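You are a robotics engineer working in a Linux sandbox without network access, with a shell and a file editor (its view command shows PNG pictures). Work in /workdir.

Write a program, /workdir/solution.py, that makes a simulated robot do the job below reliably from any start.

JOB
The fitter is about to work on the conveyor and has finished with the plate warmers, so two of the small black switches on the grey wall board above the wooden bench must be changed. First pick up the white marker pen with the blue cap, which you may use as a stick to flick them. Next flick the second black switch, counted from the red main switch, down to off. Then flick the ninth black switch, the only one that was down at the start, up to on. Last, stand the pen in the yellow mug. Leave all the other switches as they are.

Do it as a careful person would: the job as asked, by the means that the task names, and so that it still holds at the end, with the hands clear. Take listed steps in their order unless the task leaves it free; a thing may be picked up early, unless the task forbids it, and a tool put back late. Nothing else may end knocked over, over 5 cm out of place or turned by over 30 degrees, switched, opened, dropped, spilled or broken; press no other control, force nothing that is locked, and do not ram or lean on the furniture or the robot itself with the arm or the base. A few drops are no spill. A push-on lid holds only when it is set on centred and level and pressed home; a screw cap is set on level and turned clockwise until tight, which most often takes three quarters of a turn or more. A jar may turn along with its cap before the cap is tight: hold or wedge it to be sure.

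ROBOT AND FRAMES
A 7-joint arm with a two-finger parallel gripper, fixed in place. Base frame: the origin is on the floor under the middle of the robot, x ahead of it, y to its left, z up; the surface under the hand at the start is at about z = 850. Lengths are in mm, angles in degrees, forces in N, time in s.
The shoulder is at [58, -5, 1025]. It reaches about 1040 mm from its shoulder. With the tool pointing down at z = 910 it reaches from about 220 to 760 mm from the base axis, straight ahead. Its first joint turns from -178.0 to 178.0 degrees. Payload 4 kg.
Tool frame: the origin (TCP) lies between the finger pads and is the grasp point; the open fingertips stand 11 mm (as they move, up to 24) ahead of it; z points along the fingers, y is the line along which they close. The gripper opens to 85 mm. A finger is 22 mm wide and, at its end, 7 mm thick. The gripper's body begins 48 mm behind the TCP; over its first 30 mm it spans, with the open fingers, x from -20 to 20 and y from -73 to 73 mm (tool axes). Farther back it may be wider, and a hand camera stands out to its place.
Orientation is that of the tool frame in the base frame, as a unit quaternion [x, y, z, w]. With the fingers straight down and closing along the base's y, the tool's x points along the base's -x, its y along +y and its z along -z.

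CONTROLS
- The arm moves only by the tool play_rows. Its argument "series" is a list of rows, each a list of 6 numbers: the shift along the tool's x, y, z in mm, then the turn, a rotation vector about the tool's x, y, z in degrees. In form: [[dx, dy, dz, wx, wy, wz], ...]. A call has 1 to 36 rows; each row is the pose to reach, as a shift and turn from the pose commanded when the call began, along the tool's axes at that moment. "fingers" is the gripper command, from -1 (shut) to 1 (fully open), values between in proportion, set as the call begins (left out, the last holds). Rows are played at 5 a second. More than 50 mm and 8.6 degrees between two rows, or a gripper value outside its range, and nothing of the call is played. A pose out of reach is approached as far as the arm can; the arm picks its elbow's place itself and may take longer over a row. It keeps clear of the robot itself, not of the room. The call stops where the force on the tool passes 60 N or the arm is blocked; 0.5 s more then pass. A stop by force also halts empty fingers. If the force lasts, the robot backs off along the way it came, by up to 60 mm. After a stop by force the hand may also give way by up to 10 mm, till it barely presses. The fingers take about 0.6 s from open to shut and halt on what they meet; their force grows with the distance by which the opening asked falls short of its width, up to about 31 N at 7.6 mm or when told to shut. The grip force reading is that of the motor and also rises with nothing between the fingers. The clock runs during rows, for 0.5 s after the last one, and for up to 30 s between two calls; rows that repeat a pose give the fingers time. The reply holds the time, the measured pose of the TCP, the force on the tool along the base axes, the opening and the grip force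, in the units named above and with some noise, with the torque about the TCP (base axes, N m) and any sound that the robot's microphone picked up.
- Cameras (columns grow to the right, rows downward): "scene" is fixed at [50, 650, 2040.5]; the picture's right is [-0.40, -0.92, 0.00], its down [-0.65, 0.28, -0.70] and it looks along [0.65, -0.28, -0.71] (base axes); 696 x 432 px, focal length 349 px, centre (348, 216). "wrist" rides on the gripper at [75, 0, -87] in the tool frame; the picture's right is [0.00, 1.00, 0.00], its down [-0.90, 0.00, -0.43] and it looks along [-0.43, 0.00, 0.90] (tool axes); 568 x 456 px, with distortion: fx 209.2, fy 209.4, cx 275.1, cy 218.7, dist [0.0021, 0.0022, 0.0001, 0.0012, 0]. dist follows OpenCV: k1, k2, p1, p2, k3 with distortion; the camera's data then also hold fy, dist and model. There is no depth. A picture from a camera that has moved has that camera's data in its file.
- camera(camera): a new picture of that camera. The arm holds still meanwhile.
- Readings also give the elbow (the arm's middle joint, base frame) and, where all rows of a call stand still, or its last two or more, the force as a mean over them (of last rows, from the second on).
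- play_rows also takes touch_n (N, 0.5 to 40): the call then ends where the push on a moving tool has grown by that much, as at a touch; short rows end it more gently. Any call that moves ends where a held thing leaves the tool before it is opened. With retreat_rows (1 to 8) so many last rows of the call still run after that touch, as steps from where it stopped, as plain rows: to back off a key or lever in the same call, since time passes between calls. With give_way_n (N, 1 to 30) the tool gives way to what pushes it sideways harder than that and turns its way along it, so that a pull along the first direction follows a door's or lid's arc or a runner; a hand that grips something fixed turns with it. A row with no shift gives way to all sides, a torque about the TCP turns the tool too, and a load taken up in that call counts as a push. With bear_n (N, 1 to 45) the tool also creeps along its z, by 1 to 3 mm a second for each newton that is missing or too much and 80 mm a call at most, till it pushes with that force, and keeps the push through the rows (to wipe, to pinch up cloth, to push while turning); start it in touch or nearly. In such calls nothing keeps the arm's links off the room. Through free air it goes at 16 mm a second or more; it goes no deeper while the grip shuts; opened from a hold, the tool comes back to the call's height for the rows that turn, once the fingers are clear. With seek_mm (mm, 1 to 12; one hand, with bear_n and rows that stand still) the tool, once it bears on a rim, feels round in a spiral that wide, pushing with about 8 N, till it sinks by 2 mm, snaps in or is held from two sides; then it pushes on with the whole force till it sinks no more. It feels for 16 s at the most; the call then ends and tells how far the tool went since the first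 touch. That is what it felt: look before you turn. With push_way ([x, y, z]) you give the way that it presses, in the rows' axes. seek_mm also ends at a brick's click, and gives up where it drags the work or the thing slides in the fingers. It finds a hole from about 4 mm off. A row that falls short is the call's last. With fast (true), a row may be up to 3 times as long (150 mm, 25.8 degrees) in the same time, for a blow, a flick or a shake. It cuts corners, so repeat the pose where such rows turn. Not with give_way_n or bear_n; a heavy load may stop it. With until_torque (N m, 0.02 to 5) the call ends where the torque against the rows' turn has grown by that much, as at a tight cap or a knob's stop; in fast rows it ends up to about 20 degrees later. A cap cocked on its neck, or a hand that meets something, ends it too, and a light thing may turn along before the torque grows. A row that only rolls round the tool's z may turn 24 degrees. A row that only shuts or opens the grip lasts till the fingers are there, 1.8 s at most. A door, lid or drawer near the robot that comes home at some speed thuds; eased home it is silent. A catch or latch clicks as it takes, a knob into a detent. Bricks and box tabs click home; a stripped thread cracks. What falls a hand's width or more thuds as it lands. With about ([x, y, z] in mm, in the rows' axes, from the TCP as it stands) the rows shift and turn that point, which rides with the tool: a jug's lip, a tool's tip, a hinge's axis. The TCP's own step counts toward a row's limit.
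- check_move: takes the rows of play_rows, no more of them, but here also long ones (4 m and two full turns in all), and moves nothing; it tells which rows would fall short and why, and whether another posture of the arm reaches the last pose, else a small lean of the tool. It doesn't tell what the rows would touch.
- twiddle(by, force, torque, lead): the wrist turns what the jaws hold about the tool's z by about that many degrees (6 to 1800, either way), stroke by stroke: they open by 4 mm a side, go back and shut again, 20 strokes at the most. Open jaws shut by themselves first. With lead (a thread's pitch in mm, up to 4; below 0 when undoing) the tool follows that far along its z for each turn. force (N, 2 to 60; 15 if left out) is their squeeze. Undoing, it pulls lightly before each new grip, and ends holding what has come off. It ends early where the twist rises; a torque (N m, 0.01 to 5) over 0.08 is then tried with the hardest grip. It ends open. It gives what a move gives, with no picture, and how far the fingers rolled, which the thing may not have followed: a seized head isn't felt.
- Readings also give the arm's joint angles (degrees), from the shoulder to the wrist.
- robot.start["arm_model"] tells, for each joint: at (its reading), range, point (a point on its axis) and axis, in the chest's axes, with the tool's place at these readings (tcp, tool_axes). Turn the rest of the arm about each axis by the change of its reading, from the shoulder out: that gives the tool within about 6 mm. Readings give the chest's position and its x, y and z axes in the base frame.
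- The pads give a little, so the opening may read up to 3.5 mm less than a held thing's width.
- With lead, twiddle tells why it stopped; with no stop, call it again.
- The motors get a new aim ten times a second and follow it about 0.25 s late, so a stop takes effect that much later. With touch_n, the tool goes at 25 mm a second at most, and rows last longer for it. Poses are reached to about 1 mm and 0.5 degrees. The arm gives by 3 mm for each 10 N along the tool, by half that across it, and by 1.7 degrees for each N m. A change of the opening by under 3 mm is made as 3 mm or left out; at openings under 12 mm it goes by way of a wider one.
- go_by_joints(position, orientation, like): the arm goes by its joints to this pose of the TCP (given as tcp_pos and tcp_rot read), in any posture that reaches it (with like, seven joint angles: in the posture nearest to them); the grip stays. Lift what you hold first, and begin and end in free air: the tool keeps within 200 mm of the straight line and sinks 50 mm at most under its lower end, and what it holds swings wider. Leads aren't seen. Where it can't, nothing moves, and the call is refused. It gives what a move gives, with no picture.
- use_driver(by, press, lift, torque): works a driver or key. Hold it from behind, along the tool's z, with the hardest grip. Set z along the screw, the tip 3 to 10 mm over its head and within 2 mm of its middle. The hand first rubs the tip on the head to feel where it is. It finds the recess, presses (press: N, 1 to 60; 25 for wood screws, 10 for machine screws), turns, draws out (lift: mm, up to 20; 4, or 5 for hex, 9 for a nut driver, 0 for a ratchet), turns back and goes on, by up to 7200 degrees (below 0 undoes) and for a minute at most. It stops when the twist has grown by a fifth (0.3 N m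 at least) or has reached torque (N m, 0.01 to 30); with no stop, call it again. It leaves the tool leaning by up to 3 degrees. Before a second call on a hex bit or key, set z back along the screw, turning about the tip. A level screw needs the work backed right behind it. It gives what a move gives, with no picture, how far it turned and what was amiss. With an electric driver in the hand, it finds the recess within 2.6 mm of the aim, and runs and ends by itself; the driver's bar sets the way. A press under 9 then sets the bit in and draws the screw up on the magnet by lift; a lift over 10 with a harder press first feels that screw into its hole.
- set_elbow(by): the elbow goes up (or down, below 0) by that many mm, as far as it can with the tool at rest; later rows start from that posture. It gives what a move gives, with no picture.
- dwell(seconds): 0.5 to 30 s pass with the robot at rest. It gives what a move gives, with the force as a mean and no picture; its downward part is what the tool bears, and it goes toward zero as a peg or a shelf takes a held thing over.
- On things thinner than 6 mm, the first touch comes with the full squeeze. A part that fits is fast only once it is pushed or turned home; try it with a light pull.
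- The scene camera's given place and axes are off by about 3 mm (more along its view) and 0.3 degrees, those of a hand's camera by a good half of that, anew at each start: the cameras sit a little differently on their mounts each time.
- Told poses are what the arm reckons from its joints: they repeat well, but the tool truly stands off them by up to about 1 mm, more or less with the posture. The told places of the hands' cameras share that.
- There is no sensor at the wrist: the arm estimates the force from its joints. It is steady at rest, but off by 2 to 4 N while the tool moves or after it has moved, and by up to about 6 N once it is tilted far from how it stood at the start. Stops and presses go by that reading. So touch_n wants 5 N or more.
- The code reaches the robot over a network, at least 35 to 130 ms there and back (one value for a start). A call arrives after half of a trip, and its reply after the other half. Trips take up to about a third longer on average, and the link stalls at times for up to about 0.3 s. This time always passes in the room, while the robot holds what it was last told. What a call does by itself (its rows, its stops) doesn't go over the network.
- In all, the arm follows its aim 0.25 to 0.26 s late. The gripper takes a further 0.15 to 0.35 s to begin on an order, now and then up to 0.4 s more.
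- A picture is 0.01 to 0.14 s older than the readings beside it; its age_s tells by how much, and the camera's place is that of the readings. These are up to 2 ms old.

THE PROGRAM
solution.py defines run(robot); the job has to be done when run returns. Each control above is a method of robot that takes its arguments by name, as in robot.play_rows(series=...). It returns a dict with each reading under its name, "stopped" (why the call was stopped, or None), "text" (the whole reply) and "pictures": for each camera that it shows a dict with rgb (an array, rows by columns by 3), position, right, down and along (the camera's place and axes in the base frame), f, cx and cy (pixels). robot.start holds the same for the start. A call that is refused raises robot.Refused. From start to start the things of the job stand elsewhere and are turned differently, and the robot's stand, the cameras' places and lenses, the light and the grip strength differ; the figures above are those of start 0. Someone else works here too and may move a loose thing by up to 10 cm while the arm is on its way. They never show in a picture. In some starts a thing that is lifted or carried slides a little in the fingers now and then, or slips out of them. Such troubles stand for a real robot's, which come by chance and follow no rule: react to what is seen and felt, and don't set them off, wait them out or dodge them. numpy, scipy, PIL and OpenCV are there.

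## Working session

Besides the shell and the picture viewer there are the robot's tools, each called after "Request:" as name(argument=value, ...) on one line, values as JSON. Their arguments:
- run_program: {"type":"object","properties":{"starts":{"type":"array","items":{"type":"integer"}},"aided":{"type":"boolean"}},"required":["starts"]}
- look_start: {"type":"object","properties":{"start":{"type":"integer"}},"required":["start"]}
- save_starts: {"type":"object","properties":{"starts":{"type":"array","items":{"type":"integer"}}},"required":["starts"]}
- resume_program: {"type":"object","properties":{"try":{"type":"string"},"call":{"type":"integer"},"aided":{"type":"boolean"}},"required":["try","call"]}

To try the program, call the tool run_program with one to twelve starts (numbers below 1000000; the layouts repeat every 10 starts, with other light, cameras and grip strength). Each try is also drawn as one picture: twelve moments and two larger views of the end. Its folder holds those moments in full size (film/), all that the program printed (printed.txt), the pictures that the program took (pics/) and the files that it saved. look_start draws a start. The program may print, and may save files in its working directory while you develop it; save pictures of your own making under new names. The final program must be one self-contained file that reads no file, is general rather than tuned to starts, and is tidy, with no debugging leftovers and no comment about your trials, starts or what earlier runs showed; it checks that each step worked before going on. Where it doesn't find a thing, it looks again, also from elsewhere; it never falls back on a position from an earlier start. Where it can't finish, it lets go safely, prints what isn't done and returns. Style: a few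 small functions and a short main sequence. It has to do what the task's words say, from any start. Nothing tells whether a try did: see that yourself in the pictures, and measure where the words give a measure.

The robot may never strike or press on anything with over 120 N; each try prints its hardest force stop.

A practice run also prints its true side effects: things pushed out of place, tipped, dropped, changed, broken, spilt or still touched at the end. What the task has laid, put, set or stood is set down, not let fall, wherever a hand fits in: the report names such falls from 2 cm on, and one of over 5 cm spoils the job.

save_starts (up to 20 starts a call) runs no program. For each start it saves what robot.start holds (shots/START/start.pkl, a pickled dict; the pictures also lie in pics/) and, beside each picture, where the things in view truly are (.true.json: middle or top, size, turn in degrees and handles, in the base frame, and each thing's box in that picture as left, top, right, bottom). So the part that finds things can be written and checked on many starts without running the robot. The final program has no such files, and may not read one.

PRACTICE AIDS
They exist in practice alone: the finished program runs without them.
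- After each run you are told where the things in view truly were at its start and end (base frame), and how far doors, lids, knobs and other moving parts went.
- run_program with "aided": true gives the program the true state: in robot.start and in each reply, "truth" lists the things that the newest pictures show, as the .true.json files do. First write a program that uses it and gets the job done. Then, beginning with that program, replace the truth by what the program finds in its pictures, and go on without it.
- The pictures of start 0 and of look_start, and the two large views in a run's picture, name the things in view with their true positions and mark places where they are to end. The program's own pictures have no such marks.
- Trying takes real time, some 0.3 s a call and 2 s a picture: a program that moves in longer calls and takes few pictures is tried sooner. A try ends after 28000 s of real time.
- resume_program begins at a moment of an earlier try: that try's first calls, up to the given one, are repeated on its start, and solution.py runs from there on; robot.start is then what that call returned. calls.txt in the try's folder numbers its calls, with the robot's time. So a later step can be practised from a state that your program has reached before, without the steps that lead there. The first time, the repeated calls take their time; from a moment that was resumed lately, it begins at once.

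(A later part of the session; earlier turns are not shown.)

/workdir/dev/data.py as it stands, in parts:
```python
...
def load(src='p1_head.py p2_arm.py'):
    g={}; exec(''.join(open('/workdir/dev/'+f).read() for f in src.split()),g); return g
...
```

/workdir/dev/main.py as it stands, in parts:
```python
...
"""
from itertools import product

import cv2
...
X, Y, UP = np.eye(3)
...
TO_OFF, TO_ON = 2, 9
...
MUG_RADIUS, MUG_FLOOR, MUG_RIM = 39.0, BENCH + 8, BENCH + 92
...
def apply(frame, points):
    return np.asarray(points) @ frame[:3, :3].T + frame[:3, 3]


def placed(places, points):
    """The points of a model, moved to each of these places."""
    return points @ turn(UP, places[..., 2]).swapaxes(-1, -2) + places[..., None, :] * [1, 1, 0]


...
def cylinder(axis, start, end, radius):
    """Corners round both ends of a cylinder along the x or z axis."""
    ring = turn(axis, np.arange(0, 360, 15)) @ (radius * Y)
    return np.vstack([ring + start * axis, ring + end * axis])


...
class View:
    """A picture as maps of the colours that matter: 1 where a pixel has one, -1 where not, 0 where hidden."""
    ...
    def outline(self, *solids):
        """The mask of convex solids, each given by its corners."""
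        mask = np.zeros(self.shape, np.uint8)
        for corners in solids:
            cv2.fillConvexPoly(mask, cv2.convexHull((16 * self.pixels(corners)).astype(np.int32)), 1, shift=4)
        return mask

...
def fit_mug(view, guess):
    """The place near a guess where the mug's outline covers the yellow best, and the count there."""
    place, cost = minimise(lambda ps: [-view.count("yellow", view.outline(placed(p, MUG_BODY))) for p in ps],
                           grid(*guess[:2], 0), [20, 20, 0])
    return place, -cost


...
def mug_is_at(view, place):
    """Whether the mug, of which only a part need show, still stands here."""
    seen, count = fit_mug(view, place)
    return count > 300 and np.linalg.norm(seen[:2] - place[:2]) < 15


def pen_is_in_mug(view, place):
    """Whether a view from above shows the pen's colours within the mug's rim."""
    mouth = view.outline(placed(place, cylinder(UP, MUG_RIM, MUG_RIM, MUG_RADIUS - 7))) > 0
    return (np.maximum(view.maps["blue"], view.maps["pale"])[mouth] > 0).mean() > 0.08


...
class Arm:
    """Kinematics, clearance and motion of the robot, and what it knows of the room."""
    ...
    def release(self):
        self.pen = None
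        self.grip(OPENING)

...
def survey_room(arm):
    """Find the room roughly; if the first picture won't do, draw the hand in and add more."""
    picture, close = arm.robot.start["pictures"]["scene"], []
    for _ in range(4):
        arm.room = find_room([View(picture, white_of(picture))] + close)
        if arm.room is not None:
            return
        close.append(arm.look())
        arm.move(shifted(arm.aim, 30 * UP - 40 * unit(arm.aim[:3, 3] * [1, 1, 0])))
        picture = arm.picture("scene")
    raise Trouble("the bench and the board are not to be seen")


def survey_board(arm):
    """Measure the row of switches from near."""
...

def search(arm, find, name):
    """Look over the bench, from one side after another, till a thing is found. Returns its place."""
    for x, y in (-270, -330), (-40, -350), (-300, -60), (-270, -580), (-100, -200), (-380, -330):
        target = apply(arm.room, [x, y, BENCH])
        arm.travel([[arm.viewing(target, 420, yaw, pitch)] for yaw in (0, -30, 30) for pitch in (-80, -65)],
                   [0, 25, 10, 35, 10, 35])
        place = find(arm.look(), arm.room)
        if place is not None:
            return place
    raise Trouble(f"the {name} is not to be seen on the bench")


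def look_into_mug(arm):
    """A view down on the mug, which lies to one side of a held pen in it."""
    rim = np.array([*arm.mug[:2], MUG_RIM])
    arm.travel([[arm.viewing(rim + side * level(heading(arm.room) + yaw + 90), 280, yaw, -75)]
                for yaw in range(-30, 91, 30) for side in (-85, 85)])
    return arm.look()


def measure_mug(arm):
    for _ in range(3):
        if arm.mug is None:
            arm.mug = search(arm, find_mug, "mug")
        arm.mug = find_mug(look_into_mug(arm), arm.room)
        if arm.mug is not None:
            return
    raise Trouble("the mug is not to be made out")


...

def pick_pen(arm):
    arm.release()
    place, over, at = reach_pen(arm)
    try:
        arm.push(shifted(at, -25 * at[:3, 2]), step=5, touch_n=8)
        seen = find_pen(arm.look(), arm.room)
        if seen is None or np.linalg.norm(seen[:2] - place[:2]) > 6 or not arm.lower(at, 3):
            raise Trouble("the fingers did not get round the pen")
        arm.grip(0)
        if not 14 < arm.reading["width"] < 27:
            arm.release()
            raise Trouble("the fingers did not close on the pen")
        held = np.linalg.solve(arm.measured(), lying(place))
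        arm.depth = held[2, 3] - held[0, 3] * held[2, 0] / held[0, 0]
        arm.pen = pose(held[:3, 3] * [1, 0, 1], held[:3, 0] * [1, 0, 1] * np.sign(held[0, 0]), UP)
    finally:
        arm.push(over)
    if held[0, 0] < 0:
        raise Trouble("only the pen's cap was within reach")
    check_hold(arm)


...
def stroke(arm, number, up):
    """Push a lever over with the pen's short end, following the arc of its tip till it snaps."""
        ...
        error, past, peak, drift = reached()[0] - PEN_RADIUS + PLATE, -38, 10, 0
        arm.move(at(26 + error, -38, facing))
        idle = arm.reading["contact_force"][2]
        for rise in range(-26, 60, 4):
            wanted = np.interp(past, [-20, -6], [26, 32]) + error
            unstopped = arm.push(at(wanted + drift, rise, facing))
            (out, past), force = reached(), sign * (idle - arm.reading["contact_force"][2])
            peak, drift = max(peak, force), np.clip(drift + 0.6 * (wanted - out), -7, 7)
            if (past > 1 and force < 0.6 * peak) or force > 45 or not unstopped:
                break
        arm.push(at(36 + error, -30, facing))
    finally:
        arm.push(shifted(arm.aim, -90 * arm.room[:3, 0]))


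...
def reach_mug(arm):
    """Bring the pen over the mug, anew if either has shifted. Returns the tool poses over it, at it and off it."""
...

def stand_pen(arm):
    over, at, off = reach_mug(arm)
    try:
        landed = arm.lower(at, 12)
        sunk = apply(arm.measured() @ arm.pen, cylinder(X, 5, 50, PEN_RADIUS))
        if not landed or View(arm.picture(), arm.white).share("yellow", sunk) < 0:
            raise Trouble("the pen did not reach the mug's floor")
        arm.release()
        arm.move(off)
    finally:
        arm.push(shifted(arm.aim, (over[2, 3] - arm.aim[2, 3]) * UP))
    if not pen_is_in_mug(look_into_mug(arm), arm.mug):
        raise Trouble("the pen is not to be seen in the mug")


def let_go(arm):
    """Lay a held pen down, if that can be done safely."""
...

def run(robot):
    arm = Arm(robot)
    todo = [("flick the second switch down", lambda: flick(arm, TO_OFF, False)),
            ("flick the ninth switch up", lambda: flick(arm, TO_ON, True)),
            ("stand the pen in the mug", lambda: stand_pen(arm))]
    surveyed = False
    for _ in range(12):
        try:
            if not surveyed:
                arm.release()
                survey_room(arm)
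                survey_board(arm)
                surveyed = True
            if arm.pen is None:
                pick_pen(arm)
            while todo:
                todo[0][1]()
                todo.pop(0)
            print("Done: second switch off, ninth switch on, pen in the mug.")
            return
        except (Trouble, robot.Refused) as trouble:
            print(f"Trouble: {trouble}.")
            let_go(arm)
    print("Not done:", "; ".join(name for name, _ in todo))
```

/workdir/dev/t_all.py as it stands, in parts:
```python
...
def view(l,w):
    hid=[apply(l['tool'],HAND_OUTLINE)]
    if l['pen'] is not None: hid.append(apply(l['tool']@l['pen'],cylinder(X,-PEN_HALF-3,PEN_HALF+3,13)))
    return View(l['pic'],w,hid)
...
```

```bash
cd /workdir/dev && cat wrap.py; ls /workdir; ls /workdir/dev
```

```text
# ---- development logging
import pickle, inspect, time
N = [0]
LAST = {}
def _wrap():
    init, look, note, follow, lower, push = Arm.__init__, Arm.look, Arm.note, Arm.follow, Arm.lower, Arm.push
    def init2(self, robot):
        init(self, robot); cam = robot.camera
        class P:
            def __getattr__(s, k): return getattr(robot, k)
            def camera(s, camera):
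                r = cam(camera=camera); LAST['r'] = r; return r
        self.robot = P()
    def look2(self):
        old = self.pen
        try: return look(self)
        finally:
            r = LAST['r']
            if old is not None and self.pen is not None and np.linalg.norm(apply(old, 66*X)-apply(self.pen, 66*X)) > 6:
                print(f" hold t{self.reading['t']:.0f}", old[[0,2],3].round().tolist(), round(np.degrees(np.arcsin(old[2,0]))), '->', self.pen[[0,2],3].round().tolist(), round(np.degrees(np.arcsin(self.pen[2,0]))))
            pickle.dump(dict(pic=r['pictures']['wrist'], truth=r.get('truth'), tool=self.measured(), pen=self.pen, hold=(True, self.depth), room=self.room, mug=self.mug, white=self.white, where=inspect.stack()[1].function.replace('check_hold', inspect.stack()[2].function), reading={k: v for k, v in self.reading.items() if k not in ('pictures', 'truth')}), open(f'look{N[0]:02d}.pkl', 'wb')); N[0] += 1
    def note2(self, reading, goal):
        if reading['stopped'] and 'as much' not in reading['stopped']: print(' STOP', reading['t'], reading['stopped'][:60], reading['tcp_pos'], reading['contact_force'])
        note(self, reading, goal)
    def follow2(self, way):
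        ok = follow(self, way)
        if not ok: print(' follow failed', self.reading['t'])
        return ok
    def lower2(self, goal, leeway, **k):
        ok = lower(self, goal, leeway, **k); print(f" lower {self.reading['tcp_pos'][2]-2.5-goal[2,3]:.1f}", ok); return ok
    def push2(self, goal, *a, **k):
        ok = push(self, goal, *a, **k); f = inspect.stack()[1]
        if f.function == 'stroke' and 'unstopped' in f.code_context[0]:
            e = apply(np.linalg.inv(self.room) @ self.measured() @ self.pen, -PEN_HALF * X)
            LAST.setdefault('s', []).append(f"{e[2]-ROW:.0f}/{-e[0]-f.frame.f_locals['error']:.0f}/{self.reading['contact_force'][2]-f.frame.f_locals['idle']:.0f}"); LAST['q'] = np.round(self.reading['joint angles']).astype(int).tolist()
        elif LAST.get('s'): print(' stroke', f"g{self.reading['gripper_force']:.0f} err{f.frame.f_locals.get('error', 0):.1f}", *LAST.pop('s')[1:])
        return ok
    Arm.__init__, Arm.look, Arm.note, Arm.follow, Arm.lower, Arm.push = init2, look2, note2, follow2, lower2, push2
_wrap()
dev
pics
runs
shots
solution.py
start0
summ.py
a.txt
b.txt
data.py
e1.py
e2.py
exp_head.py
held.pkl
held2.py
lib0.py
lib1.py
m3.png
main.py
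mk_held.py
mock.py
montage.py
old
overlay.py
p1_head.py
p2_arm.py
p3_see.py
p4_job.py
stub.py
t.py
t2.py
t_all.py
t_board.py
t_col.py
t_dims.py
t_feas.py
t_feas2.py
t_feas3.py
t_flip.py
t_h.py
t_held.py
t_maps.py
t_mug.py
t_mug2.py
t_mug3.py
t_mug4.py
t_mug5.py
t_pen.py
t_reach.py
t_room.py
t_room2.py
t_white.py
util.py
wrap.py
```

```bash
cd /workdir/dev && sed -n 300,492p main.py
```

```text
def find_held_pen(view, tool, depth):
    """The pose in the tool frame of a pen gripped by its bare end at about this depth, from its cap; or None."""
    def held(offset, pitch, ahead):
        along = turn(Y, pitch) @ X
        return pose(offset * along + ahead * UP, along, UP)

    def blue(fit):
        return pen_match(view, tool @ held(*fit))[0]

    fit, _ = minimise(lambda fits: [5 * (f[2] - depth) ** 2 - blue(f)[0] for f in fits],
                      grid(range(0, 65, 8), range(-70, 61, 10), [depth, depth + 8]), [5, 6, 2])
    count, area = blue(fit)
    return held(*fit) if count > 0.2 * area else None


def fit_mug(view, guess):
    """The place near a guess where the mug's outline covers the yellow best, and the count there."""
    place, cost = minimise(lambda ps: [-view.count("yellow", view.outline(placed(p, MUG_BODY))) for p in ps],
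                           grid(*guess[:2], 0), [20, 20, 0])
    return place, -cost


def find_mug(view, room):
    """The place of the mug, headed toward its handle; or None."""
    for spot in bench_spots(view, room, "yellow", BENCH + 60):
        place, _ = fit_mug(view, spot)
        if view.share("yellow", placed(place, MUG_BODY)) > 0.55:
            beside = ~view.outline(placed(place, MUG_BODY * [1.15, 1.15, 1]))
            return max(grid(*place[:2], range(0, 360, 6)), key=lambda p: view.count(
                "yellow", beside & view.outline(*(placed(p, part) for part in MUG_HANDLE))))
    return None


def mug_is_at(view, place):
    """Whether the mug, of which only a part need show, still stands here."""
    seen, count = fit_mug(view, place)
    return count > 300 and np.linalg.norm(seen[:2] - place[:2]) < 15


def pen_is_in_mug(view, place):
    """Whether a view from above shows the pen's colours within the mug's rim."""
    mouth = view.outline(placed(place, cylinder(UP, MUG_RIM, MUG_RIM, MUG_RADIUS - 7))) > 0
    return (np.maximum(view.maps["blue"], view.maps["pale"])[mouth] > 0).mean() > 0.08


# ---------------------------------------------------------------- the arm

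def crowding(gaps):
    return (np.maximum(35 - gaps, 0) ** 2).sum(-1) / 40 + (np.maximum(10 - gaps, 0) ** 2).sum(-1)


class Arm:
    """Kinematics, clearance and motion of the robot, and what it knows of the room."""

    EASY_POSTURE = np.array([0, 10, 0, 90, 0, 45, 0.0])

    def __init__(self, robot):
        self.robot, self.reading, model = robot, robot.start, robot.start["arm_model"]
        chest, wrist = np.array(robot.start["chest position"]), robot.start["pictures"]["wrist"]
        self.zero, self.axes = np.array(model["at"]), unit(np.array(model["axis"]))
        self.pivots, self.limits = np.array(model["point"]) + chest, np.array(model["range"]).T + [[4], [-4]]
        self.tool = pose(model["tcp"] + chest, *np.array(model["tool_axes"])[::2])
        self.aim = self.measured()                  # the pose last commanded
        self.camera, self.white = apply(np.linalg.inv(self.aim), wrist["position"]), white_of(wrist)
        self.room = None                            # the room frame's pose
        self.mug = None                             # the mug's place
        self.pen = None                             # the held pen's pose in the tool frame, x along its long end
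        self.depth = None                           # how far ahead of the TCP the pen was gripped

    def measured(self):
        x, _, z = Rotation.from_quat(self.reading["tcp_rot"]).as_matrix().T
        return pose(self.reading["tcp_pos"], x, z)

    def picture(self, camera="wrist"):
        return self.robot.camera(camera=camera)["pictures"][camera]

    def look(self):
        """A view through the wrist camera. A held pen's pose is measured anew in it."""
        picture, tool = self.picture(), self.measured()
        hidden = [apply(tool, HAND_OUTLINE)]
        if self.pen is not None:
            pen = find_held_pen(View(picture, self.white), tool, self.depth)
            if pen is None:
                raise Trouble("the pen is not where it should be in the fingers")
            self.pen = pen
            hidden.append(apply(tool @ pen, cylinder(X, -PEN_HALF - 3, PEN_HALF + 3, 13)))
        return View(picture, self.white, hidden)

    def forward(self, joints):
        """Tool poses, joint places and joint axes for rows of joint angles."""
        frame, places, axes = np.tile(np.eye(4), (len(joints), 1, 1)), [], []
        for axis, pivot, angles in zip(self.axes, self.pivots, (joints - self.zero).T):
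            places.append(frame[:, :3, :3] @ pivot + frame[:, :3, 3])
            axes.append(frame[:, :3, :3] @ axis)
            frame[:, :3, :3] = frame[:, :3, :3] @ turn(axis, angles)
            frame[:, :3, 3] = places[-1] - frame[:, :3, :3] @ pivot
        return frame @ self.tool, np.stack(places, 1), np.stack(axes, 1)

    def inverse(self, goals, joints, steps):
        """Joint angles near the given ones that reach the goals, and by how much they miss."""
        for _ in range(steps):
            tool, places, axes = self.forward(joints)
            twist = Rotation.from_matrix(goals[:, :3, :3] @ tool[:, :3, :3].swapaxes(1, 2)).as_rotvec()
            miss = np.hstack([goals[:, :3, 3] - tool[:, :3, 3], 300 * twist])
            rates = np.dstack([np.cross(axes, tool[:, None, :3, 3] - places), 300 * axes])
            step = rates @ np.linalg.solve(rates.swapaxes(1, 2) @ rates + 200 * np.eye(6), miss[..., None])
            step = np.degrees(step[..., 0])
            joints = np.clip(joints + step / np.maximum(1, abs(step).max(1, keepdims=True) / 20), *self.limits)
        return joints, np.linalg.norm(miss, axis=1)

    def gaps(self, joints, with_pen=True):
        """The distance from each ball of the arm, hand and pen to each obstacle."""
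        tool, places, _ = self.forward(joints)
        shoulder, elbow, wrist = places[:, 1], places[:, 3], places[:, 5]
        links = np.concatenate([np.linspace(shoulder, elbow, 7)[2:], np.linspace(elbow, wrist, 5)[1:],
                                np.linspace(wrist, tool[:, :3, 3], 6)[1:3]]).swapaxes(0, 1)
        balls = np.vstack([HAND, [*self.camera, 26]])
        if with_pen and self.pen is not None:
            along = apply(self.pen, np.outer(np.linspace(-56, 56, 5), X))
            balls = np.vstack([balls, np.column_stack([along, np.full(5, 11)])])
        hand = balls[:, :3] @ tool[:, :3, :3].swapaxes(1, 2) + tool[:, None, :3, 3]
        points = np.concatenate([links, hand], 1)
        radii = np.r_[52, 52, 52, 55, 65, 55, 48, 45, 55, 48, 45, balls[:, 3]]
        found = [distance(apply(np.linalg.inv(self.room), points), FURNITURE[:, 0], FURNITURE[:, 1]),
                 distance(points, STAND[:, 0], STAND[:, 1]) - 15]
        if self.mug is not None:
            feet = placed(self.mug, grid([0, 54], 0, BENCH))
            found.append(distance(points, feet, feet + np.outer([92, 84], UP), [MUG_RADIUS, 20]))
        return (np.concatenate(found, 2) - radii[:, None]).reshape(len(joints), -1)

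    def weakness(self, joints):
        """How badly postures suit an upright push: it loads the weak wrist joints, or the wrist is straight."""
        tool, places, axes = self.forward(joints)
        leverage = abs((np.cross(tool[:, None, :3, 3] - places, UP) * axes).sum(2))[:, 4:].max(1)
        return np.maximum(leverage - 150, 0) + 4 * np.maximum(18 - abs(joints[:, 5]), 0)

    def rank(self, options, dislike, push):
        """Rank options, each a run of nearby tool poses. Returns (option's index, first posture), best first."""
        options, now, seeds = np.array(options), np.array(self.reading["joint angles"]), max(10, 240 // len(options))
        which = np.repeat(np.arange(len(options)), seeds)
        joints = self.EASY_POSTURE + rng.normal(size=(len(which), 7)) * [45, 20, 55, 20, 60, 50, 90]
        joints[::seeds] = now
        cost, postures = np.broadcast_to(dislike, len(options))[which].astype(float), []
        for goals in options[which].swapaxes(0, 1):
            joints, miss = self.inverse(goals, joints, 8 if postures else 30)
            postures.append(joints)
            gaps = self.gaps(joints, with_pen=False)
            slack = np.minimum(joints - self.limits[0], self.limits[1] - joints)
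            cost += (crowding(gaps) + (np.maximum(20 - slack, 0) ** 2).sum(1) / 4) / options.shape[1]
            cost[(miss > 1) | (gaps.min(1) < -2)] = np.inf
        cost += 0.3 * np.linalg.norm((postures[0] - self.EASY_POSTURE) * [1, 1.5, 1, 0.3, 0.7, 0.3, 0.3], axis=1)
        cost += 0.2 * np.linalg.norm(postures[0] - now, axis=1) + push * self.weakness(postures[-1])
        return [(which[i], postures[0][i]) for i in np.argsort(cost)[:8] if np.isfinite(cost[i])]

    def route(self, goal):
        """Postures that lead clear of everything from the present one to the goal, or None."""
        ends = np.array([self.reading["joint angles"], goal])
        allowed = np.minimum(self.gaps(ends).min(0) - 4, 15)

        def knots(vias):
            first, last = np.broadcast_to(ends[:, None, None], (2, len(vias), 1, 7))
            return np.hstack([first, np.clip(vias, *self.limits), last])

        def along(ways, count):
            joints = np.linspace(ways[:, :-1], ways[:, 1:], count, endpoint=False, axis=2).reshape(-1, 7)
            return self.gaps(joints).reshape(len(ways), 3 * count, -1)

        def cost(vias):
            ways = knots(vias)
            gaps, legs = along(ways, 8), np.linalg.norm(np.diff(ways, axis=1), axis=2)
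            crowded = crowding(gaps) + 30 * np.maximum(allowed - gaps, 0).sum(2)
            return legs.sum(1) + (crowded * np.repeat(legs + 10, 8, axis=1)).sum(1) / 160

        straight = np.linspace(*ends, 4)[None, 1:3]
        if along(knots(straight), 30).min() > 30:
            return ends
        way = knots(minimise(cost, straight, 0.2 * np.linalg.norm(ends[1] - ends[0]) + 5, 12)[0][None])
        return way[0] if (along(way, 30) > allowed).all() else None

    def travel(self, options, dislike=0.0, push=False):
        """Go through free air to the first pose of the best option, and return that option."""
        for _ in range(4):
            for index, goal in self.rank(options, dislike, push):
                way = self.route(goal)
                if way is not None and self.follow(way):
                    self.move(options[index][0])
                    return options[index]
        raise Trouble("the arm finds no clear way")

    def follow(self, way):
        """Go along a route by the joints. Returns whether its end was reached."""
        for start, end in zip(way, way[1:]):
            steps = np.linspace(start, end, 2 + int(abs(end - start).max() / 45))[1:]
```

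```bash
cd /workdir/dev && cat main.py wrap.py > ../solution.py && python -c "import ast;ast.parse(open('../solution.py').read())" && ls ../runs
```

```text
002_start0
003_start0
004_start0
005_start0
006_start0
007_start1
007_start2
008_start1
008_start10
008_start3
008_start4
008_start5
008_start6
008_start7
008_start8
008_start9
011_start1
011_start10
011_start6
012_start1
012_start8
012_start9
013_start9
014_start9
015_start12
015_start13
015_start14
015_start17
015_start19
015_start28
015_start30
015_start9
016_start19
017_start14
017_start19
017_start28
017_start9
```

Request:
run_program(starts=[20,19,14,9], aided=false)

```text
start 20: the program ran to its end; ended at 160 s after 109 calls; force stops 0; side effects: none; picture: runs/018_start20/film.png
truly, at the start (base frame, mm): marker pen middle [436.0, -65.0, 859.0], turned -153.0 degrees; conveyor breaker middle [650.0, 334.0, 1443.0], turned to 60.0 degrees (shut 0.0, open 60.0); warmers breaker middle [650.0, -72.0, 1427.0], turned to -0.0 degrees (shut 0.0, open 60.0); mug middle [382.0, 186.0, 896.0], turned 53.0 degrees; test pump lever middle [580.0, -173.0, 1160.0], turned to -0.0 degrees (shut 0.0, open 30.0); cold tap middle [599.0, 235.0, 936.0], turned -90.0 degrees; standpipe middle [430.0, 345.0, 985.0], turned 0.0 degrees; hot tap middle [599.0, 345.0, 936.0], turned -90.0 degrees; cutlery breaker middle [650.0, 102.0, 1443.0], turned to 60.0 degrees (shut 0.0, open 60.0); lift breaker middle [650.0, 44.0, 1443.0], turned to 60.0 degrees (shut 0.0, open 60.0); glasswashers breaker middle [650.0, 160.0, 1443.0], turned to 60.0 degrees (shut 0.0, open 60.0); potwash breaker middle [650.0, -14.0, 1443.0], turned to 60.0 degrees (shut 0.0, open 60.0); standpipe middle [430.0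, 420.0, 985.0], turned 0.0 degrees; extractor breaker middle [650.0, 218.0, 1443.0], turned to 60.0 degrees (shut 0.0, open 60.0); water pump pliers middle [260.0, -99.0, 858.0], turned 85.0 degrees; disposer breaker middle [650.0, 276.0, 1443.0], turned to 60.0 degrees (shut 0.0, open 60.0)
truly, at the end (base frame, mm): marker pen middle [372.0, 187.0, 921.0], turned -86.0 degrees; conveyor breaker middle [650.0, 334.0, 1427.0], turned to -0.0 degrees (shut 0.0, open 60.0); warmers breaker middle [650.0, -72.0, 1443.0], turned to 60.0 degrees (shut 0.0, open 60.0); mug middle [382.0, 186.0, 896.0], turned 52.0 degrees; water pump pliers middle [260.0, -99.0, 858.0], turned 85.0 degrees; test pump lever middle [580.0, -173.0, 1160.0], turned to -0.0 degrees (shut 0.0, open 30.0); standpipe middle [430.0, 345.0, 985.0], turned 0.0 degrees; cold tap middle [599.0, 235.0, 936.0], turned -90.0 degrees; test pump bleed switch middle [489.0, -270.0, 900.0], turned to -0.0 degrees (shut 0.0, open 90.0); standpipe middle [430.0, 420.0, 985.0], turned 0.0 degrees
truly, parts that move: conveyor breaker turns from 0 (shut) to 60 (open) degrees: 60 at the start, -0 to 60 on the way, -0 at the end; warmers breaker turns from 0 (shut) to 60 (open) degrees: -0 at the start, -0 to 60 on the way, 60 at the end; test pump lever turns from 0 (shut) to 30 (open) degrees: -0 at the start, -0 to -0 on the way, -0 at the end; cutlery breaker turns from 0 (shut) to 60 (open) degrees: 60 at the start, 60 to 60 on the way, 60 at the end; lift breaker turns from 0 (shut) to 60 (open) degrees: 60 at the start, 60 to 60 on the way, 60 at the end; glasswashers breaker turns from 0 (shut) to 60 (open) degrees: 60 at the start, 60 to 60 on the way, 60 at the end; potwash breaker turns from 0 (shut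) to 60 (open) degrees: 60 at the start, 60 to 60 on the way, 60 at the end; extractor breaker turns from 0 (shut) to 60 (open) degrees: 60 at the start, 60 to 60 on the way, 60 at the end
 lower -3.1 True
 stroke g39 err-1.7 21/26/-2 20/26/5 20/27/7 19/27/11 17/29/14 14/30/15 11/31/15 -5/26/2
 hold t91 [31.0, 21.0] 1 -> [31.0, 23.0] 5
 stroke g39 err2.3 -22/26/2 -19/26/1 -19/26/-6 -19/26/-13 -18/26/-18 -18/26/-21 -6/30/-13 4/31/2
 lower -2.9 True
Done: second switch off, ninth switch on, pen in the mug.

start 19: the program ran to its end; ended at 211 s after 147 calls; force stops 0; side effects: none; picture: runs/018_start19/film.png
truly, at the start (base frame, mm): marker pen middle [394.0, -229.0, 859.0], turned -56.0 degrees; warmers breaker middle [409.0, -581.0, 1427.0], turned to -0.0 degrees (shut 0.0, open 60.0); mug middle [420.0, -21.0, 896.0], turned 133.0 degrees; standpipe middle [548.0, -131.0, 985.0], turned -45.0 degrees; standpipe middle [601.0, -78.0, 985.0], turned -45.0 degrees; standpipe middle [654.0, -25.0, 985.0], turned -45.0 degrees; standpipe middle [707.0, 28.0, 985.0], turned -45.0 degrees; hot tap middle [667.0, -250.0, 936.0], turned -135.0 degrees; cold tap middle [589.0, -328.0, 936.0], turned -135.0 degrees
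truly, at the end (base frame, mm): marker pen middle [437.0, -23.0, 922.0], turned -118.0 degrees; conveyor breaker middle [696.0, -294.0, 1427.0], turned to -0.0 degrees (shut 0.0, open 60.0); mug middle [420.0, -21.0, 896.0], turned 133.0 degrees; standpipe middle [548.0, -131.0, 985.0], turned -45.0 degrees; standpipe middle [601.0, -78.0, 985.0], turned -45.0 degrees; standpipe middle [654.0, -25.0, 985.0], turned -45.0 degrees; standpipe middle [707.0, 28.0, 985.0], turned -45.0 degrees
truly, parts that move: warmers breaker turns from 0 (shut) to 60 (open) degrees: -0 at the start, -0 to 60 on the way, 60 at the end; test pump lever turns from 0 (shut) to 30 (open) degrees: -0 at the start, -0 to -0 on the way, -0 at the end; conveyor breaker turns from 0 (shut) to 60 (open) degrees: 60 at the start, -0 to 60 on the way, -0 at the end; glasswashers breaker turns from 0 (shut) to 60 (open) degrees: 60 at the start, 60 to 60 on the way, 60 at the end; cutlery breaker turns from 0 (shut) to 60 (open) degrees: 60 at the start, 60 to 60 on the way, 60 at the end; extractor breaker turns from 0 (shut) to 60 (open) degrees: 60 at the start, 60 to 60 on the way, 60 at the end; lift breaker turns from 0 (shut) to 60 (open) degrees: 60 at the start, 60 to 60 on the way, 60 at the end; disposer breaker turns from 0 (shut) to 60 (open) degrees: 60 at the start, 60 to 60 on the way, 60 at the end
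 lower -3.7 True
 hold t42 [39.0, 24.0] 10 -> [26.0, 51.0] 53
Trouble: the pen sits badly in the fingers.
 STOP 44.1 the held thing left the tool; the commanded pose is now the  [364.6, -183.1, 965.7] [0.5, 0.5, 0.1]
While laying the pen down: the pen slipped out of the fingers.
 lower -3.7 True
 hold t72 [38.0, 15.0] 0 -> [39.0, 17.0] 3
 stroke g21 err8.3 22/26/0 22/26/6 21/26/9 21/27/14 20/28/16 12/28/12 7/28/10 -7/29/-3
 hold t103 [37.0, 19.0] 6 -> [38.0, 25.0] 14
 stroke g21 err2.4 -25/25/-2 -25/25/-13 -24/25/-18 -23/25/-21 -20/24/-19 -16/24/-21 -5/29/-12 17/41/1
 hold t140 [39.0, 26.0] 14 -> [45.0, 29.0] 16
 STOP 145.2 the held thing left the tool; the commanded pose is now the  [447.5, -276.5, 1168.1] [4.3, 0.3, -3.6]
Trouble: the pen slipped out of the fingers.
 lower -3.7 True
 lower -6.0 True
Done: second switch off, ninth switch on, pen in the mug.

start 14: the program ran to its end; ended at 404 s after 238 calls; force stops 0; side effects: none; picture: runs/018_start14/film.png
truly, at the start (base frame, mm): marker pen middle [428.0, 183.0, 859.0], turned -37.0 degrees; conveyor breaker middle [650.0, 434.0, 1443.0], turned to 60.0 degrees (shut 0.0, open 60.0); warmers breaker middle [650.0, 28.0, 1427.0], turned to -0.0 degrees (shut 0.0, open 60.0); mug middle [443.0, 311.0, 896.0], turned 71.0 degrees; test pump lever middle [580.0, -73.0, 1160.0], turned to -0.0 degrees (shut 0.0, open 30.0); water pump pliers middle [260.0, 1.0, 858.0], turned 85.0 degrees; test pump bleed switch middle [489.0, -170.0, 900.0], turned to -0.0 degrees (shut 0.0, open 90.0); tape measure middle [270.0, -250.0, 883.0], turned -60.0 degrees; bench breaker middle [650.0, -30.0, 1443.0], turned to 60.0 degrees (shut 0.0, open 60.0); crushers breaker middle [650.0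, -88.0, 1443.0], turned to 60.0 degrees (shut 0.0, open 60.0); baler breaker middle [650.0, -146.0, 1443.0], turned to 60.0 degrees (shut 0.0, open 60.0); potwash breaker middle [650.0, 86.0, 1443.0], turned to 60.0 degrees (shut 0.0, open 60.0)
truly, at the end (base frame, mm): marker pen middle [366.0, 371.0, 922.0], turned -73.0 degrees; conveyor breaker middle [650.0, 434.0, 1427.0], turned to -0.0 degrees (shut 0.0, open 60.0); warmers breaker middle [650.0, 28.0, 1443.0], turned to 60.0 degrees (shut 0.0, open 60.0); mug middle [378.0, 371.0, 896.0], turned 68.0 degrees; standpipe middle [430.0, 445.0, 985.0], turned 0.0 degrees; cold tap middle [599.0, 335.0, 936.0], turned -90.0 degrees; standpipe middle [430.0, 520.0, 985.0], turned 0.0 degrees; test pump lever middle [580.0, -73.0, 1160.0], turned to -0.0 degrees (shut 0.0, open 30.0); water pump pliers middle [260.0, 1.0, 858.0], turned 85.0 degrees; hot tap middle [599.0, 445.0, 936.0], turned -90.0 degrees; standpipe middle [430.0, 595.0, 985.0], turned 0.0 degrees; cutlery breaker middle [650.0, 202.0, 1443.0], turned to 60.0 degrees (shut 0.0, open 60.0); glasswashers breaker middle [650.0, 260.0, 1443.0], turned to 60.0 degrees (shut 0.0, open 60.0); lift breaker middle [650.0, 144.0, 1443.0], turned to 60.0 degrees (shut 0.0, open 60.0); extractor breaker middle [650.0, 318.0, 1443.0], turned to 60.0 degrees (shut 0.0, open 60.0); potwash breaker middle [650.0, 86.0, 1443.0], turned to 60.0 degrees (shut 0.0, open 60.0)
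truly, parts that move: conveyor breaker turns from 0 (shut) to 60 (open) degrees: 60 at the start, -0 to 60 on the way, -0 at the end; warmers breaker turns from 0 (shut) to 60 (open) degrees: -0 at the start, -0 to 60 on the way, 60 at the end; test pump lever turns from 0 (shut) to 30 (open) degrees: -0 at the start, -0 to -0 on the way, -0 at the end; test pump bleed switch turns from 0 (shut) to 90 (open) degrees: -0 at the start, -0 to -0 on the way, -0 at the end; bench breaker turns from 0 (shut) to 60 (open) degrees: 60 at the start, 60 to 60 on the way, 60 at the end; crushers breaker turns from 0 (shut) to 60 (open) degrees: 60 at the start, 60 to 60 on the way, 60 at the end; baler breaker turns from 0 (shut) to 60 (open) degrees: 60 at the start, 60 to 60 on the way, 60 at the end; potwash breaker turns from 0 (shut) to 60 (open) degrees: 60 at the start, 60 to 60 on the way, 60 at the end
 lower -3.0 True
 stroke g31 err-0.8 22/26/-2 20/26/1 20/26/7 19/27/10 18/28/13 14/30/11 10/32/11 -5/25/2
 follow failed 110.6
 STOP 121.2 the held thing left the tool; the commanded pose is now the  [529.4, 154.6, 1232.5] [0.4, 1.8, -0.7]
Trouble: the pen slipped out of the fingers.
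 lower -3.2 True
Trouble: only the pen's cap was within reach.
 lower 4.0 True
 lower -3.1 True
 hold t216 [38.0, 16.0] 0 -> [38.0, 19.0] 5
 STOP 222.9 the held thing left the tool; the commanded pose is now the  [568.4, 207.9, 1261.1] [1.4, 3.9, 0.4]
Trouble: the pen slipped out of the fingers.
 lower -2.8 True
 STOP 260.2 stopped in row 4: the held thing left the tool; the commande [448.6, 152.2, 962.2] [1.4, 3.8, -0.3]
Trouble: the pen slipped out of the fingers.
 lower -2.7 True
 stroke g30 err-2.7 -22/26/-1 -21/25/-5 -20/25/-14 -20/26/-19 -19/26/-22 -7/28/-13 1/31/0 6/32/-1
 follow failed 341.6
 hold t356 [41.0, 19.0] 1 -> [41.0, 25.0] 9
 lower -2.1 True
Done: second switch off, ninth switch on, pen in the mug.

start 9: the program ran to its end; ended at 141 s after 102 calls; force stops 0; side effects: none; picture: runs/018_start9/film.png
truly, at the start (base frame, mm): marker pen middle [394.0, -229.0, 859.0], turned -56.0 degrees; conveyor breaker middle [696.0, -294.0, 1443.0], turned to 60.0 degrees (shut 0.0, open 60.0); warmers breaker middle [409.0, -581.0, 1427.0], turned to -0.0 degrees (shut 0.0, open 60.0); mug middle [420.0, -21.0, 896.0], turned 133.0 degrees; standpipe middle [548.0, -131.0, 985.0], turned -45.0 degrees; standpipe middle [601.0, -78.0, 985.0], turned -45.0 degrees; standpipe middle [654.0, -25.0, 985.0], turned -45.0 degrees; standpipe middle [707.0, 28.0, 985.0], turned -45.0 degrees; hot tap middle [667.0, -250.0, 936.0], turned -135.0 degrees; cold tap middle [589.0, -328.0, 936.0], turned -135.0 degrees
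truly, at the end (base frame, mm): marker pen middle [443.0, -29.0, 918.0], turned -124.0 degrees; conveyor breaker middle [696.0, -294.0, 1427.0], turned to -0.0 degrees (shut 0.0, open 60.0); mug middle [420.0, -21.0, 896.0], turned 133.0 degrees; standpipe middle [548.0, -131.0, 985.0], turned -45.0 degrees; standpipe middle [601.0, -78.0, 985.0], turned -45.0 degrees; standpipe middle [654.0, -25.0, 985.0], turned -45.0 degrees; standpipe middle [707.0, 28.0, 985.0], turned -45.0 degrees
truly, parts that move: conveyor breaker turns from 0 (shut) to 60 (open) degrees: 60 at the start, -0 to 60 on the way, -0 at the end; warmers breaker turns from 0 (shut) to 60 (open) degrees: -0 at the start, -0 to 60 on the way, 60 at the end; dishwasher breaker turns from 0 (shut) to 60 (open) degrees: 60 at the start, 60 to 60 on the way, 60 at the end; main breaker turns from 0 (shut) to 60 (open) degrees: 60 at the start, 60 to 60 on the way, 60 at the end; test pump lever turns from 0 (shut) to 30 (open) degrees: -0 at the start, -0 to -0 on the way, -0 at the end; glasswashers breaker turns from 0 (shut) to 60 (open) degrees: 60 at the start, 60 to 60 on the way, 60 at the end; cutlery breaker turns from 0 (shut) to 60 (open) degrees: 60 at the start, 60 to 60 on the way, 60 at the end; extractor breaker turns from 0 (shut) to 60 (open) degrees: 60 at the start, 60 to 60 on the way, 60 at the end
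 lower -2.5 True
 stroke g44 err1.7 23/26/2 22/26/6 22/27/10 21/27/12 19/29/14 16/30/13 -1/23/3 -5/30/3
 hold t73 [38.0, 27.0] 13 -> [31.0, 26.0] 14
 stroke g44 err3.4 -23/26/-2 -18/25/-1 -18/26/-6 -18/26/-14 -17/27/-20 -17/27/-24 -16/27/-30 12/33/-3
 hold t114 [30.0, 25.0] 14 -> [33.0, 28.0] 16
 hold t120 [33.0, 28.0] 16 -> [39.0, 28.0] 14
 lower 0.2 True
Done: second switch off, ninth switch on, pen in the mug.
```

View /workdir/runs/018_start14/film.png

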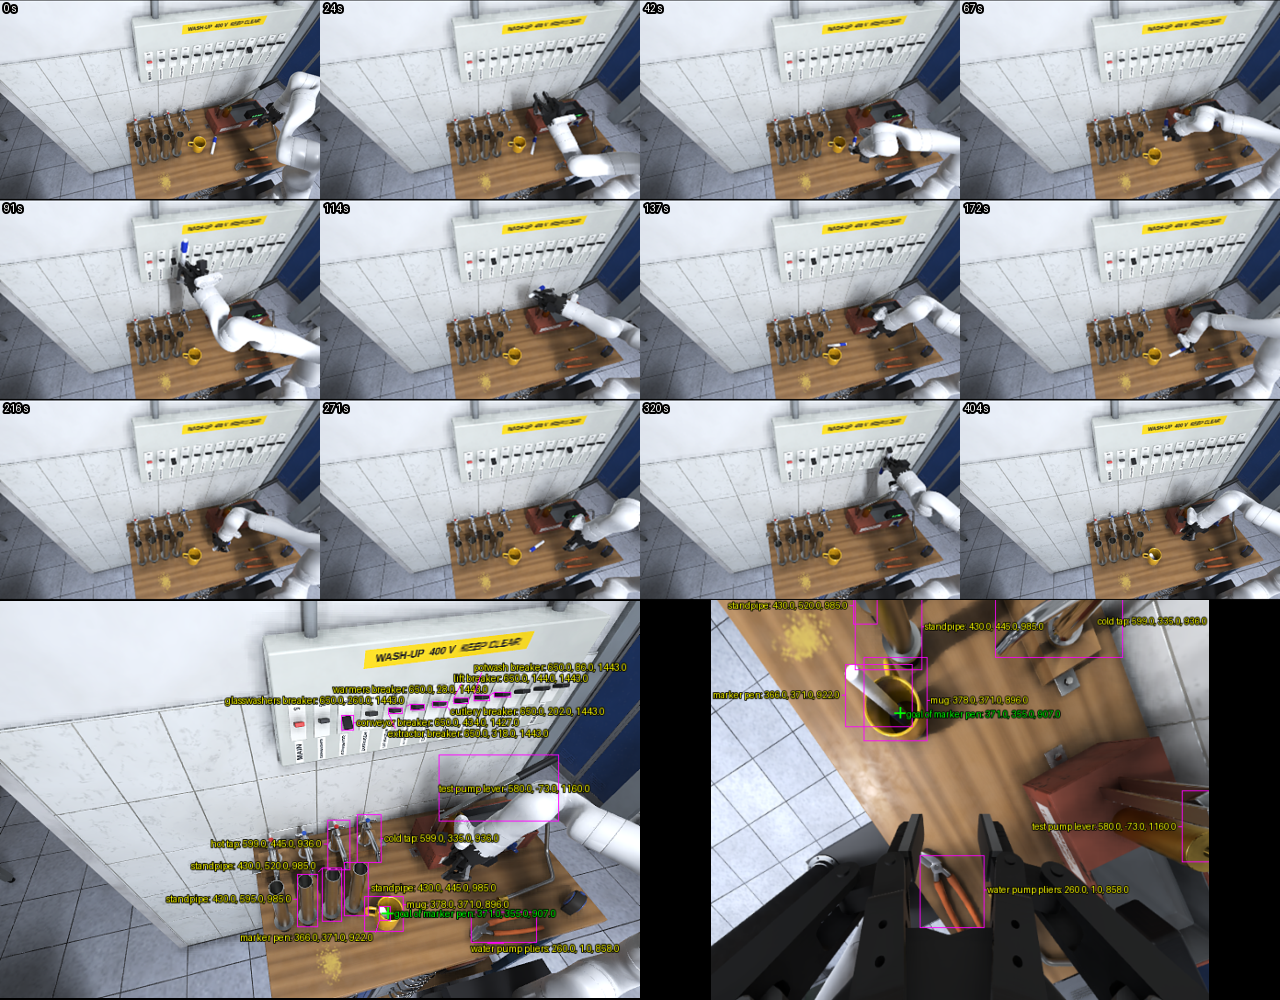

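```bash
cd /workdir/runs/018_start14 && ls . film pics | head -80; cut -c1-150 calls.txt | sed -n 60,200p
```

```text
.:
calls.txt
film
film.png
look00.pkl
look01.pkl
look02.pkl
look03.pkl
look04.pkl
look05.pkl
look06.pkl
look07.pkl
look08.pkl
look09.pkl
look10.pkl
look11.pkl
look12.pkl
look13.pkl
look14.pkl
look15.pkl
look16.pkl
look17.pkl
look18.pkl
look19.pkl
look20.pkl
look21.pkl
look22.pkl
look23.pkl
look24.pkl
look25.pkl
look26.pkl
look27.pkl
look28.pkl
look29.pkl
look30.pkl
look31.pkl
look32.pkl
look33.pkl
look34.pkl
look35.pkl
look36.pkl
look37.pkl
look38.pkl
pics
printed.txt
solution.py

film:
00_0s.png
01_24s.png
02_42s.png
03_67s.png
04_91s.png
05_114s.png
06_137s.png
07_172s.png
08_216s.png
09_271s.png
10_320s.png
11_404s.png

pics:
000_scene.json
000_scene.png
000_wrist.json
000_wrist.png
013_wrist.json
013_wrist.png
021_wrist.json
021_wrist.png
027_wrist.json
027_wrist.png
033_wrist.json
033_wrist.png
039_wrist.json
039_wrist.png
042_wrist.json
042_wrist.png
048_wrist.json
048_wrist.png
60 90.5 s play_rows
61 92.8 s go_by_joints
62 94.4 s go_by_joints
63 95.8 s go_by_joints
64 96.6 s play_rows
65 96.7 s camera
66 101.1 s go_by_joints
67 103.8 s go_by_joints
68 106.0 s go_by_joints
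69 108.2 s go_by_joints
70 110.6 s go_by_joints
71 114.1 s go_by_joints
72 116.3 s go_by_joints
73 119.0 s go_by_joints
74 121.2 s go_by_joints
75 123.7 s play_rows
76 126.7 s go_by_joints
77 128.8 s go_by_joints
78 130.8 s go_by_joints
79 131.7 s play_rows
80 131.8 s camera
81 134.4 s go_by_joints
82 135.6 s go_by_joints
83 136.7 s go_by_joints
84 137.6 s play_rows
85 137.7 s camera
86 140.9 s go_by_joints
87 142.7 s go_by_joints
88 144.6 s go_by_joints
89 145.4 s play_rows
90 145.6 s camera
91 149.2 s play_rows
92 149.3 s camera
93 151.9 s play_rows
94 152.7 s play_rows
95 155.0 s play_rows
96 156.5 s play_rows
97 158.7 s go_by_joints
98 159.8 s go_by_joints
99 160.8 s go_by_joints
100 161.7 s play_rows
101 168.3 s play_rows
102 169.2 s play_rows
103 171.6 s play_rows
104 173.1 s play_rows
105 174.9 s play_rows
106 178.3 s go_by_joints
107 180.4 s go_by_joints
108 182.7 s go_by_joints
109 183.6 s play_rows
110 183.7 s camera
111 186.7 s go_by_joints
112 188.3 s go_by_joints
113 189.8 s go_by_joints
114 190.6 s play_rows
115 190.8 s camera
116 194.4 s go_by_joints
117 196.6 s go_by_joints
118 199.6 s go_by_joints
119 201.7 s go_by_joints
120 203.8 s go_by_joints
121 204.7 s play_rows
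122 204.8 s camera
123 208.6 s play_rows
124 208.8 s camera
125 211.3 s play_rows
126 212.2 s play_rows
127 214.4 s play_rows
128 216.0 s play_rows
129 216.1 s camera
130 220.6 s go_by_joints
131 222.9 s go_by_joints
132 225.4 s play_rows
133 228.6 s go_by_joints
134 230.9 s go_by_joints
135 233.2 s go_by_joints
136 234.1 s play_rows
137 234.2 s camera
138 237.3 s go_by_joints
139 238.9 s go_by_joints
140 240.4 s go_by_joints
141 241.2 s play_rows
142 241.4 s camera
143 244.8 s go_by_joints
144 246.6 s go_by_joints
145 248.5 s go_by_joints
146 249.3 s play_rows
147 249.5 s camera
148 253.2 s play_rows
149 253.4 s camera
150 255.9 s play_rows
151 256.8 s play_rows
152 259.0 s play_rows
153 260.2 s play_rows
154 262.5 s play_rows
155 266.2 s go_by_joints
156 268.8 s go_by_joints
157 271.4 s go_by_joints
158 272.2 s play_rows
159 272.4 s camera
160 275.1 s go_by_joints
161 276.7 s go_by_joints
162 278.5 s go_by_joints
163 279.3 s play_rows
164 279.5 s camera
165 282.7 s go_by_joints
166 284.5 s go_by_joints
167 286.2 s go_by_joints
168 287.0 s play_rows
169 287.2 s camera
170 290.8 s play_rows
171 291.0 s camera
172 293.5 s play_rows
173 294.4 s play_rows
174 296.8 s play_rows
175 298.4 s play_rows
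176 298.5 s camera
177 303.1 s go_by_joints
178 305.2 s go_by_joints
179 308.3 s go_by_joints
180 309.2 s play_rows
181 309.4 s camera
182 310.9 s play_rows
183 311.1 s camera
184 312.8 s play_rows
185 312.9 s camera
186 316.3 s play_rows
187 317.1 s play_rows
188 318.0 s play_rows
189 318.8 s play_rows
190 319.7 s play_rows
191 320.5 s play_rows
192 321.4 s play_rows
193 322.2 s play_rows
194 323.1 s play_rows
195 324.7 s play_rows
196 326.3 s play_rows
197 327.3 s play_rows
198 328.8 s play_rows
199 331.9 s go_by_joints
200 333.4 s go_by_joints
```

```bash
cd /workdir/dev && cp main.py old/main_c.py && python - <<'EOF'
s = open('main.py').read()
def rep(a, b):
    global s
    assert s.count(a) == 1, a
    s = s.replace(a, b)
rep('''    """Whether a view from above shows the pen's colours within the mug's rim."""
    mouth = view.outline(placed(place, cylinder(UP, MUG_RIM, MUG_RIM, MUG_RADIUS - 7))) > 0
    return (np.maximum(view.maps["blue"], view.maps["pale"])[mouth] > 0).mean() > 0.08
''', '''    """Whether a view from above shows the mug, with the pen's colours within its rim."""
    mouth = view.outline(placed(place, cylinder(UP, MUG_RIM, MUG_RIM, MUG_RADIUS - 7))) > 0
    return mug_is_at(view, place) and (np.maximum(view.maps["blue"], view.maps["pale"])[mouth] > 0).mean() > 0.08
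''')
rep('''    picture, close = arm.robot.start["pictures"]["scene"], []
    for _ in range(4):''', '''    arm.release()
    picture, close = arm.robot.start["pictures"]["scene"], []
    for _ in range(4):''')
rep('''def pick_pen(arm):
    arm.release()
''', '''def pick_pen(arm):
    """Take the pen from the bench by its bare end, unless it is in the hand."""
    if arm.pen is not None:
        return
    arm.release()
''')
rep('''    for _ in range(3):
        stroke(arm, number, up)
''', '''    pick_pen(arm)
    for _ in range(3):
        stroke(arm, number, up)
''')
rep("force > 45", "force > 50")
rep('''def stand_pen(arm):
    over, at, off = reach_mug(arm)
''', '''def stand_pen(arm):
    """Set the pen down on the mug's floor, unless it stands there, and see that it stays."""
    if arm.pen is None and pen_is_in_mug(look_into_mug(arm), arm.mug):
        return
    pick_pen(arm)
    over, at, off = reach_mug(arm)
''')
i = s.index('def run(robot):')
s = s[:i] + '''def run(robot):
    arm = Arm(robot)
    todo = [("find the bench and the board", survey),
            ("pick up the pen", pick_pen),
            ("flick the second switch down", partial(flick, number=TO_OFF, up=False)),
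            ("flick the ninth switch up", partial(flick, number=TO_ON, up=True)),
            ("stand the pen in the mug", stand_pen)]
    for _ in range(12):
        try:
            while todo:
                _, step = todo[0]
                step(arm)
                del todo[0]
            print("Done: second switch off, ninth switch on, pen in the mug.")
            return
        except (Trouble, robot.Refused) as trouble:
            print(f"Trouble: {trouble}.")
            let_go(arm)
    print("Not done:", "; ".join(name for name, _ in todo))
'''
rep('''def search(arm, find, name):''', '''def survey(arm):
    arm.release()
    survey_room(arm)
    survey_board(arm)


def search(arm, find, name):''')
rep('''    arm.release()
    picture, close = arm.robot.start''', '''    picture, close = arm.robot.start''')
rep("from itertools import product\n", "from functools import partial\nfrom itertools import product\n")
open('main.py', 'w').write(s)
EOF
awk 'length>120' main.py; cat data.py | head -40
cat > t_inmug.py <<'EOF'
import glob, pickle, numpy as np, main as m
for f in sorted(glob.glob('../runs/01[578]_*/look*.pkl')):
    d = pickle.load(open(f,'rb'))
    if d['where'] == 'look_into_mug' and d['mug'] is not None and d['pen'] is None:
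        v = m.View(d['pic'], d['white'], [m.apply(d['tool'], m.HAND_OUTLINE)])
        seen, count = m.fit_mug(v, d['mug'])
        mouth = v.outline(m.placed(d['mug'], m.cylinder(m.UP, m.MUG_RIM, m.MUG_RIM, m.MUG_RADIUS - 7))) > 0
        print(f[8:], round(count), round(np.linalg.norm(seen[:2]-d['mug'][:2]),1), round((np.maximum(v.maps["blue"], v.maps["pale"])[mouth] > 0).mean(),2), m.pen_is_in_mug(v, d['mug']))
EOF
python t_inmug.py
```

```text
import glob,pickle,numpy as np,cv2,os,re
np.set_printoptions(precision=1,suppress=True,linewidth=170)
def load(src='p1_head.py p2_arm.py'):
    g={}; exec(''.join(open('/workdir/dev/'+f).read() for f in src.split()),g); return g
def looks(run): return [dict(pickle.load(open(f,'rb')),file=f) for f in sorted(glob.glob(f'/workdir/runs/{run}/look*.pkl'))]
class R:
    def __init__(s,i): s.start=pickle.load(open(f'/workdir/shots/{i}/start.pkl','rb'))
015_start12/look03.pkl 3556 3.0 0.0 False
015_start12/look17.pkl 1559 1.4 0.33 True
015_start13/look03.pkl 3618 1.0 0.0 False
015_start13/look17.pkl 1357 0.9 0.27 True
015_start14/look03.pkl 3297 0.5 0.0 False
015_start14/look07.pkl 3342 0.2 0.0 False
015_start14/look21.pkl 3471 3.5 0.0 False
015_start14/look26.pkl 3561 0.9 0.0 False
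015_start14/look31.pkl 3557 0.7 0.0 False
015_start14/look36.pkl 3406 3.3 0.0 False
015_start14/look41.pkl 3521 3.3 0.0 False
015_start14/look46.pkl 3528 0.7 0.0 False
015_start17/look03.pkl 3545 0.7 0.0 False
015_start17/look17.pkl 1400 1.8 0.28 True
015_start19/look03.pkl 3306 3.0 0.0 False
015_start28/look03.pkl 3669 0.6 0.0 False
015_start28/look17.pkl 1276 0.4 0.24 True
015_start30/look03.pkl 3705 1.0 0.0 False
015_start30/look17.pkl 1429 0.3 0.22 True
015_start9/look03.pkl 3596 2.7 0.0 False
015_start9/look07.pkl 3552 0.6 0.0 False
017_start14/look03.pkl 3242 1.2 0.0 False
017_start14/look11.pkl 3596 2.9 0.0 False
017_start14/look19.pkl 3585 0.3 0.0 False
017_start14/look33.pkl 1114 3.0 0.2 True
017_start19/look03.pkl 3326 2.0 0.0 False
017_start19/look17.pkl 1585 0.9 0.19 True
017_start28/look03.pkl 3719 0.3 0.0 False
017_start28/look17.pkl 1356 0.4 0.25 True
017_start9/look03.pkl 3573 3.7 0.0 False
017_start9/look16.pkl 3555 0.7 0.0 False
017_start9/look22.pkl 3599 0.3 0.0 False
017_start9/look38.pkl 3659 3.4 0.0 False
017_start9/look44.pkl 3551 0.2 0.0 False
017_start9/look50.pkl 3595 0.2 0.0 False
017_start9/look56.pkl 3537 0.2 0.0 False
017_start9/look72.pkl 3644 2.5 0.0 False
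017_start9/look78.pkl 1637 0.7 0.18 True
018_start14/look03.pkl 3304 0.2 0.0 False
018_start14/look12.pkl 4144 92.4 0.3 False
018_start14/look16.pkl 3551 1.3 0.0 False
018_start14/look21.pkl 3597 0.6 0.0 False
018_start14/look25.pkl 3609 0.2 0.0 False
018_start14/look38.pkl 1049 0.7 0.19 True
018_start19/look03.pkl 3314 3.1 0.0 False
018_start19/look08.pkl 3379 0.3 0.0 False
018_start19/look21.pkl 3306 0.2 0.0 False
018_start19/look27.pkl 1631 1.1 0.2 True
018_start20/look03.pkl 3598 0.5 0.0 False
018_start20/look17.pkl 1312 0.9 0.26 True
018_start9/look03.pkl 3580 2.7 0.0 False
018_start9/look17.pkl 768 1.3 0.2 True
```

```bash
cd /workdir/dev && cp main.py ../solution.py && python -m pyflakes main.py 2>&1 | head
```

```text
python3.13: No module named pyflakes
```

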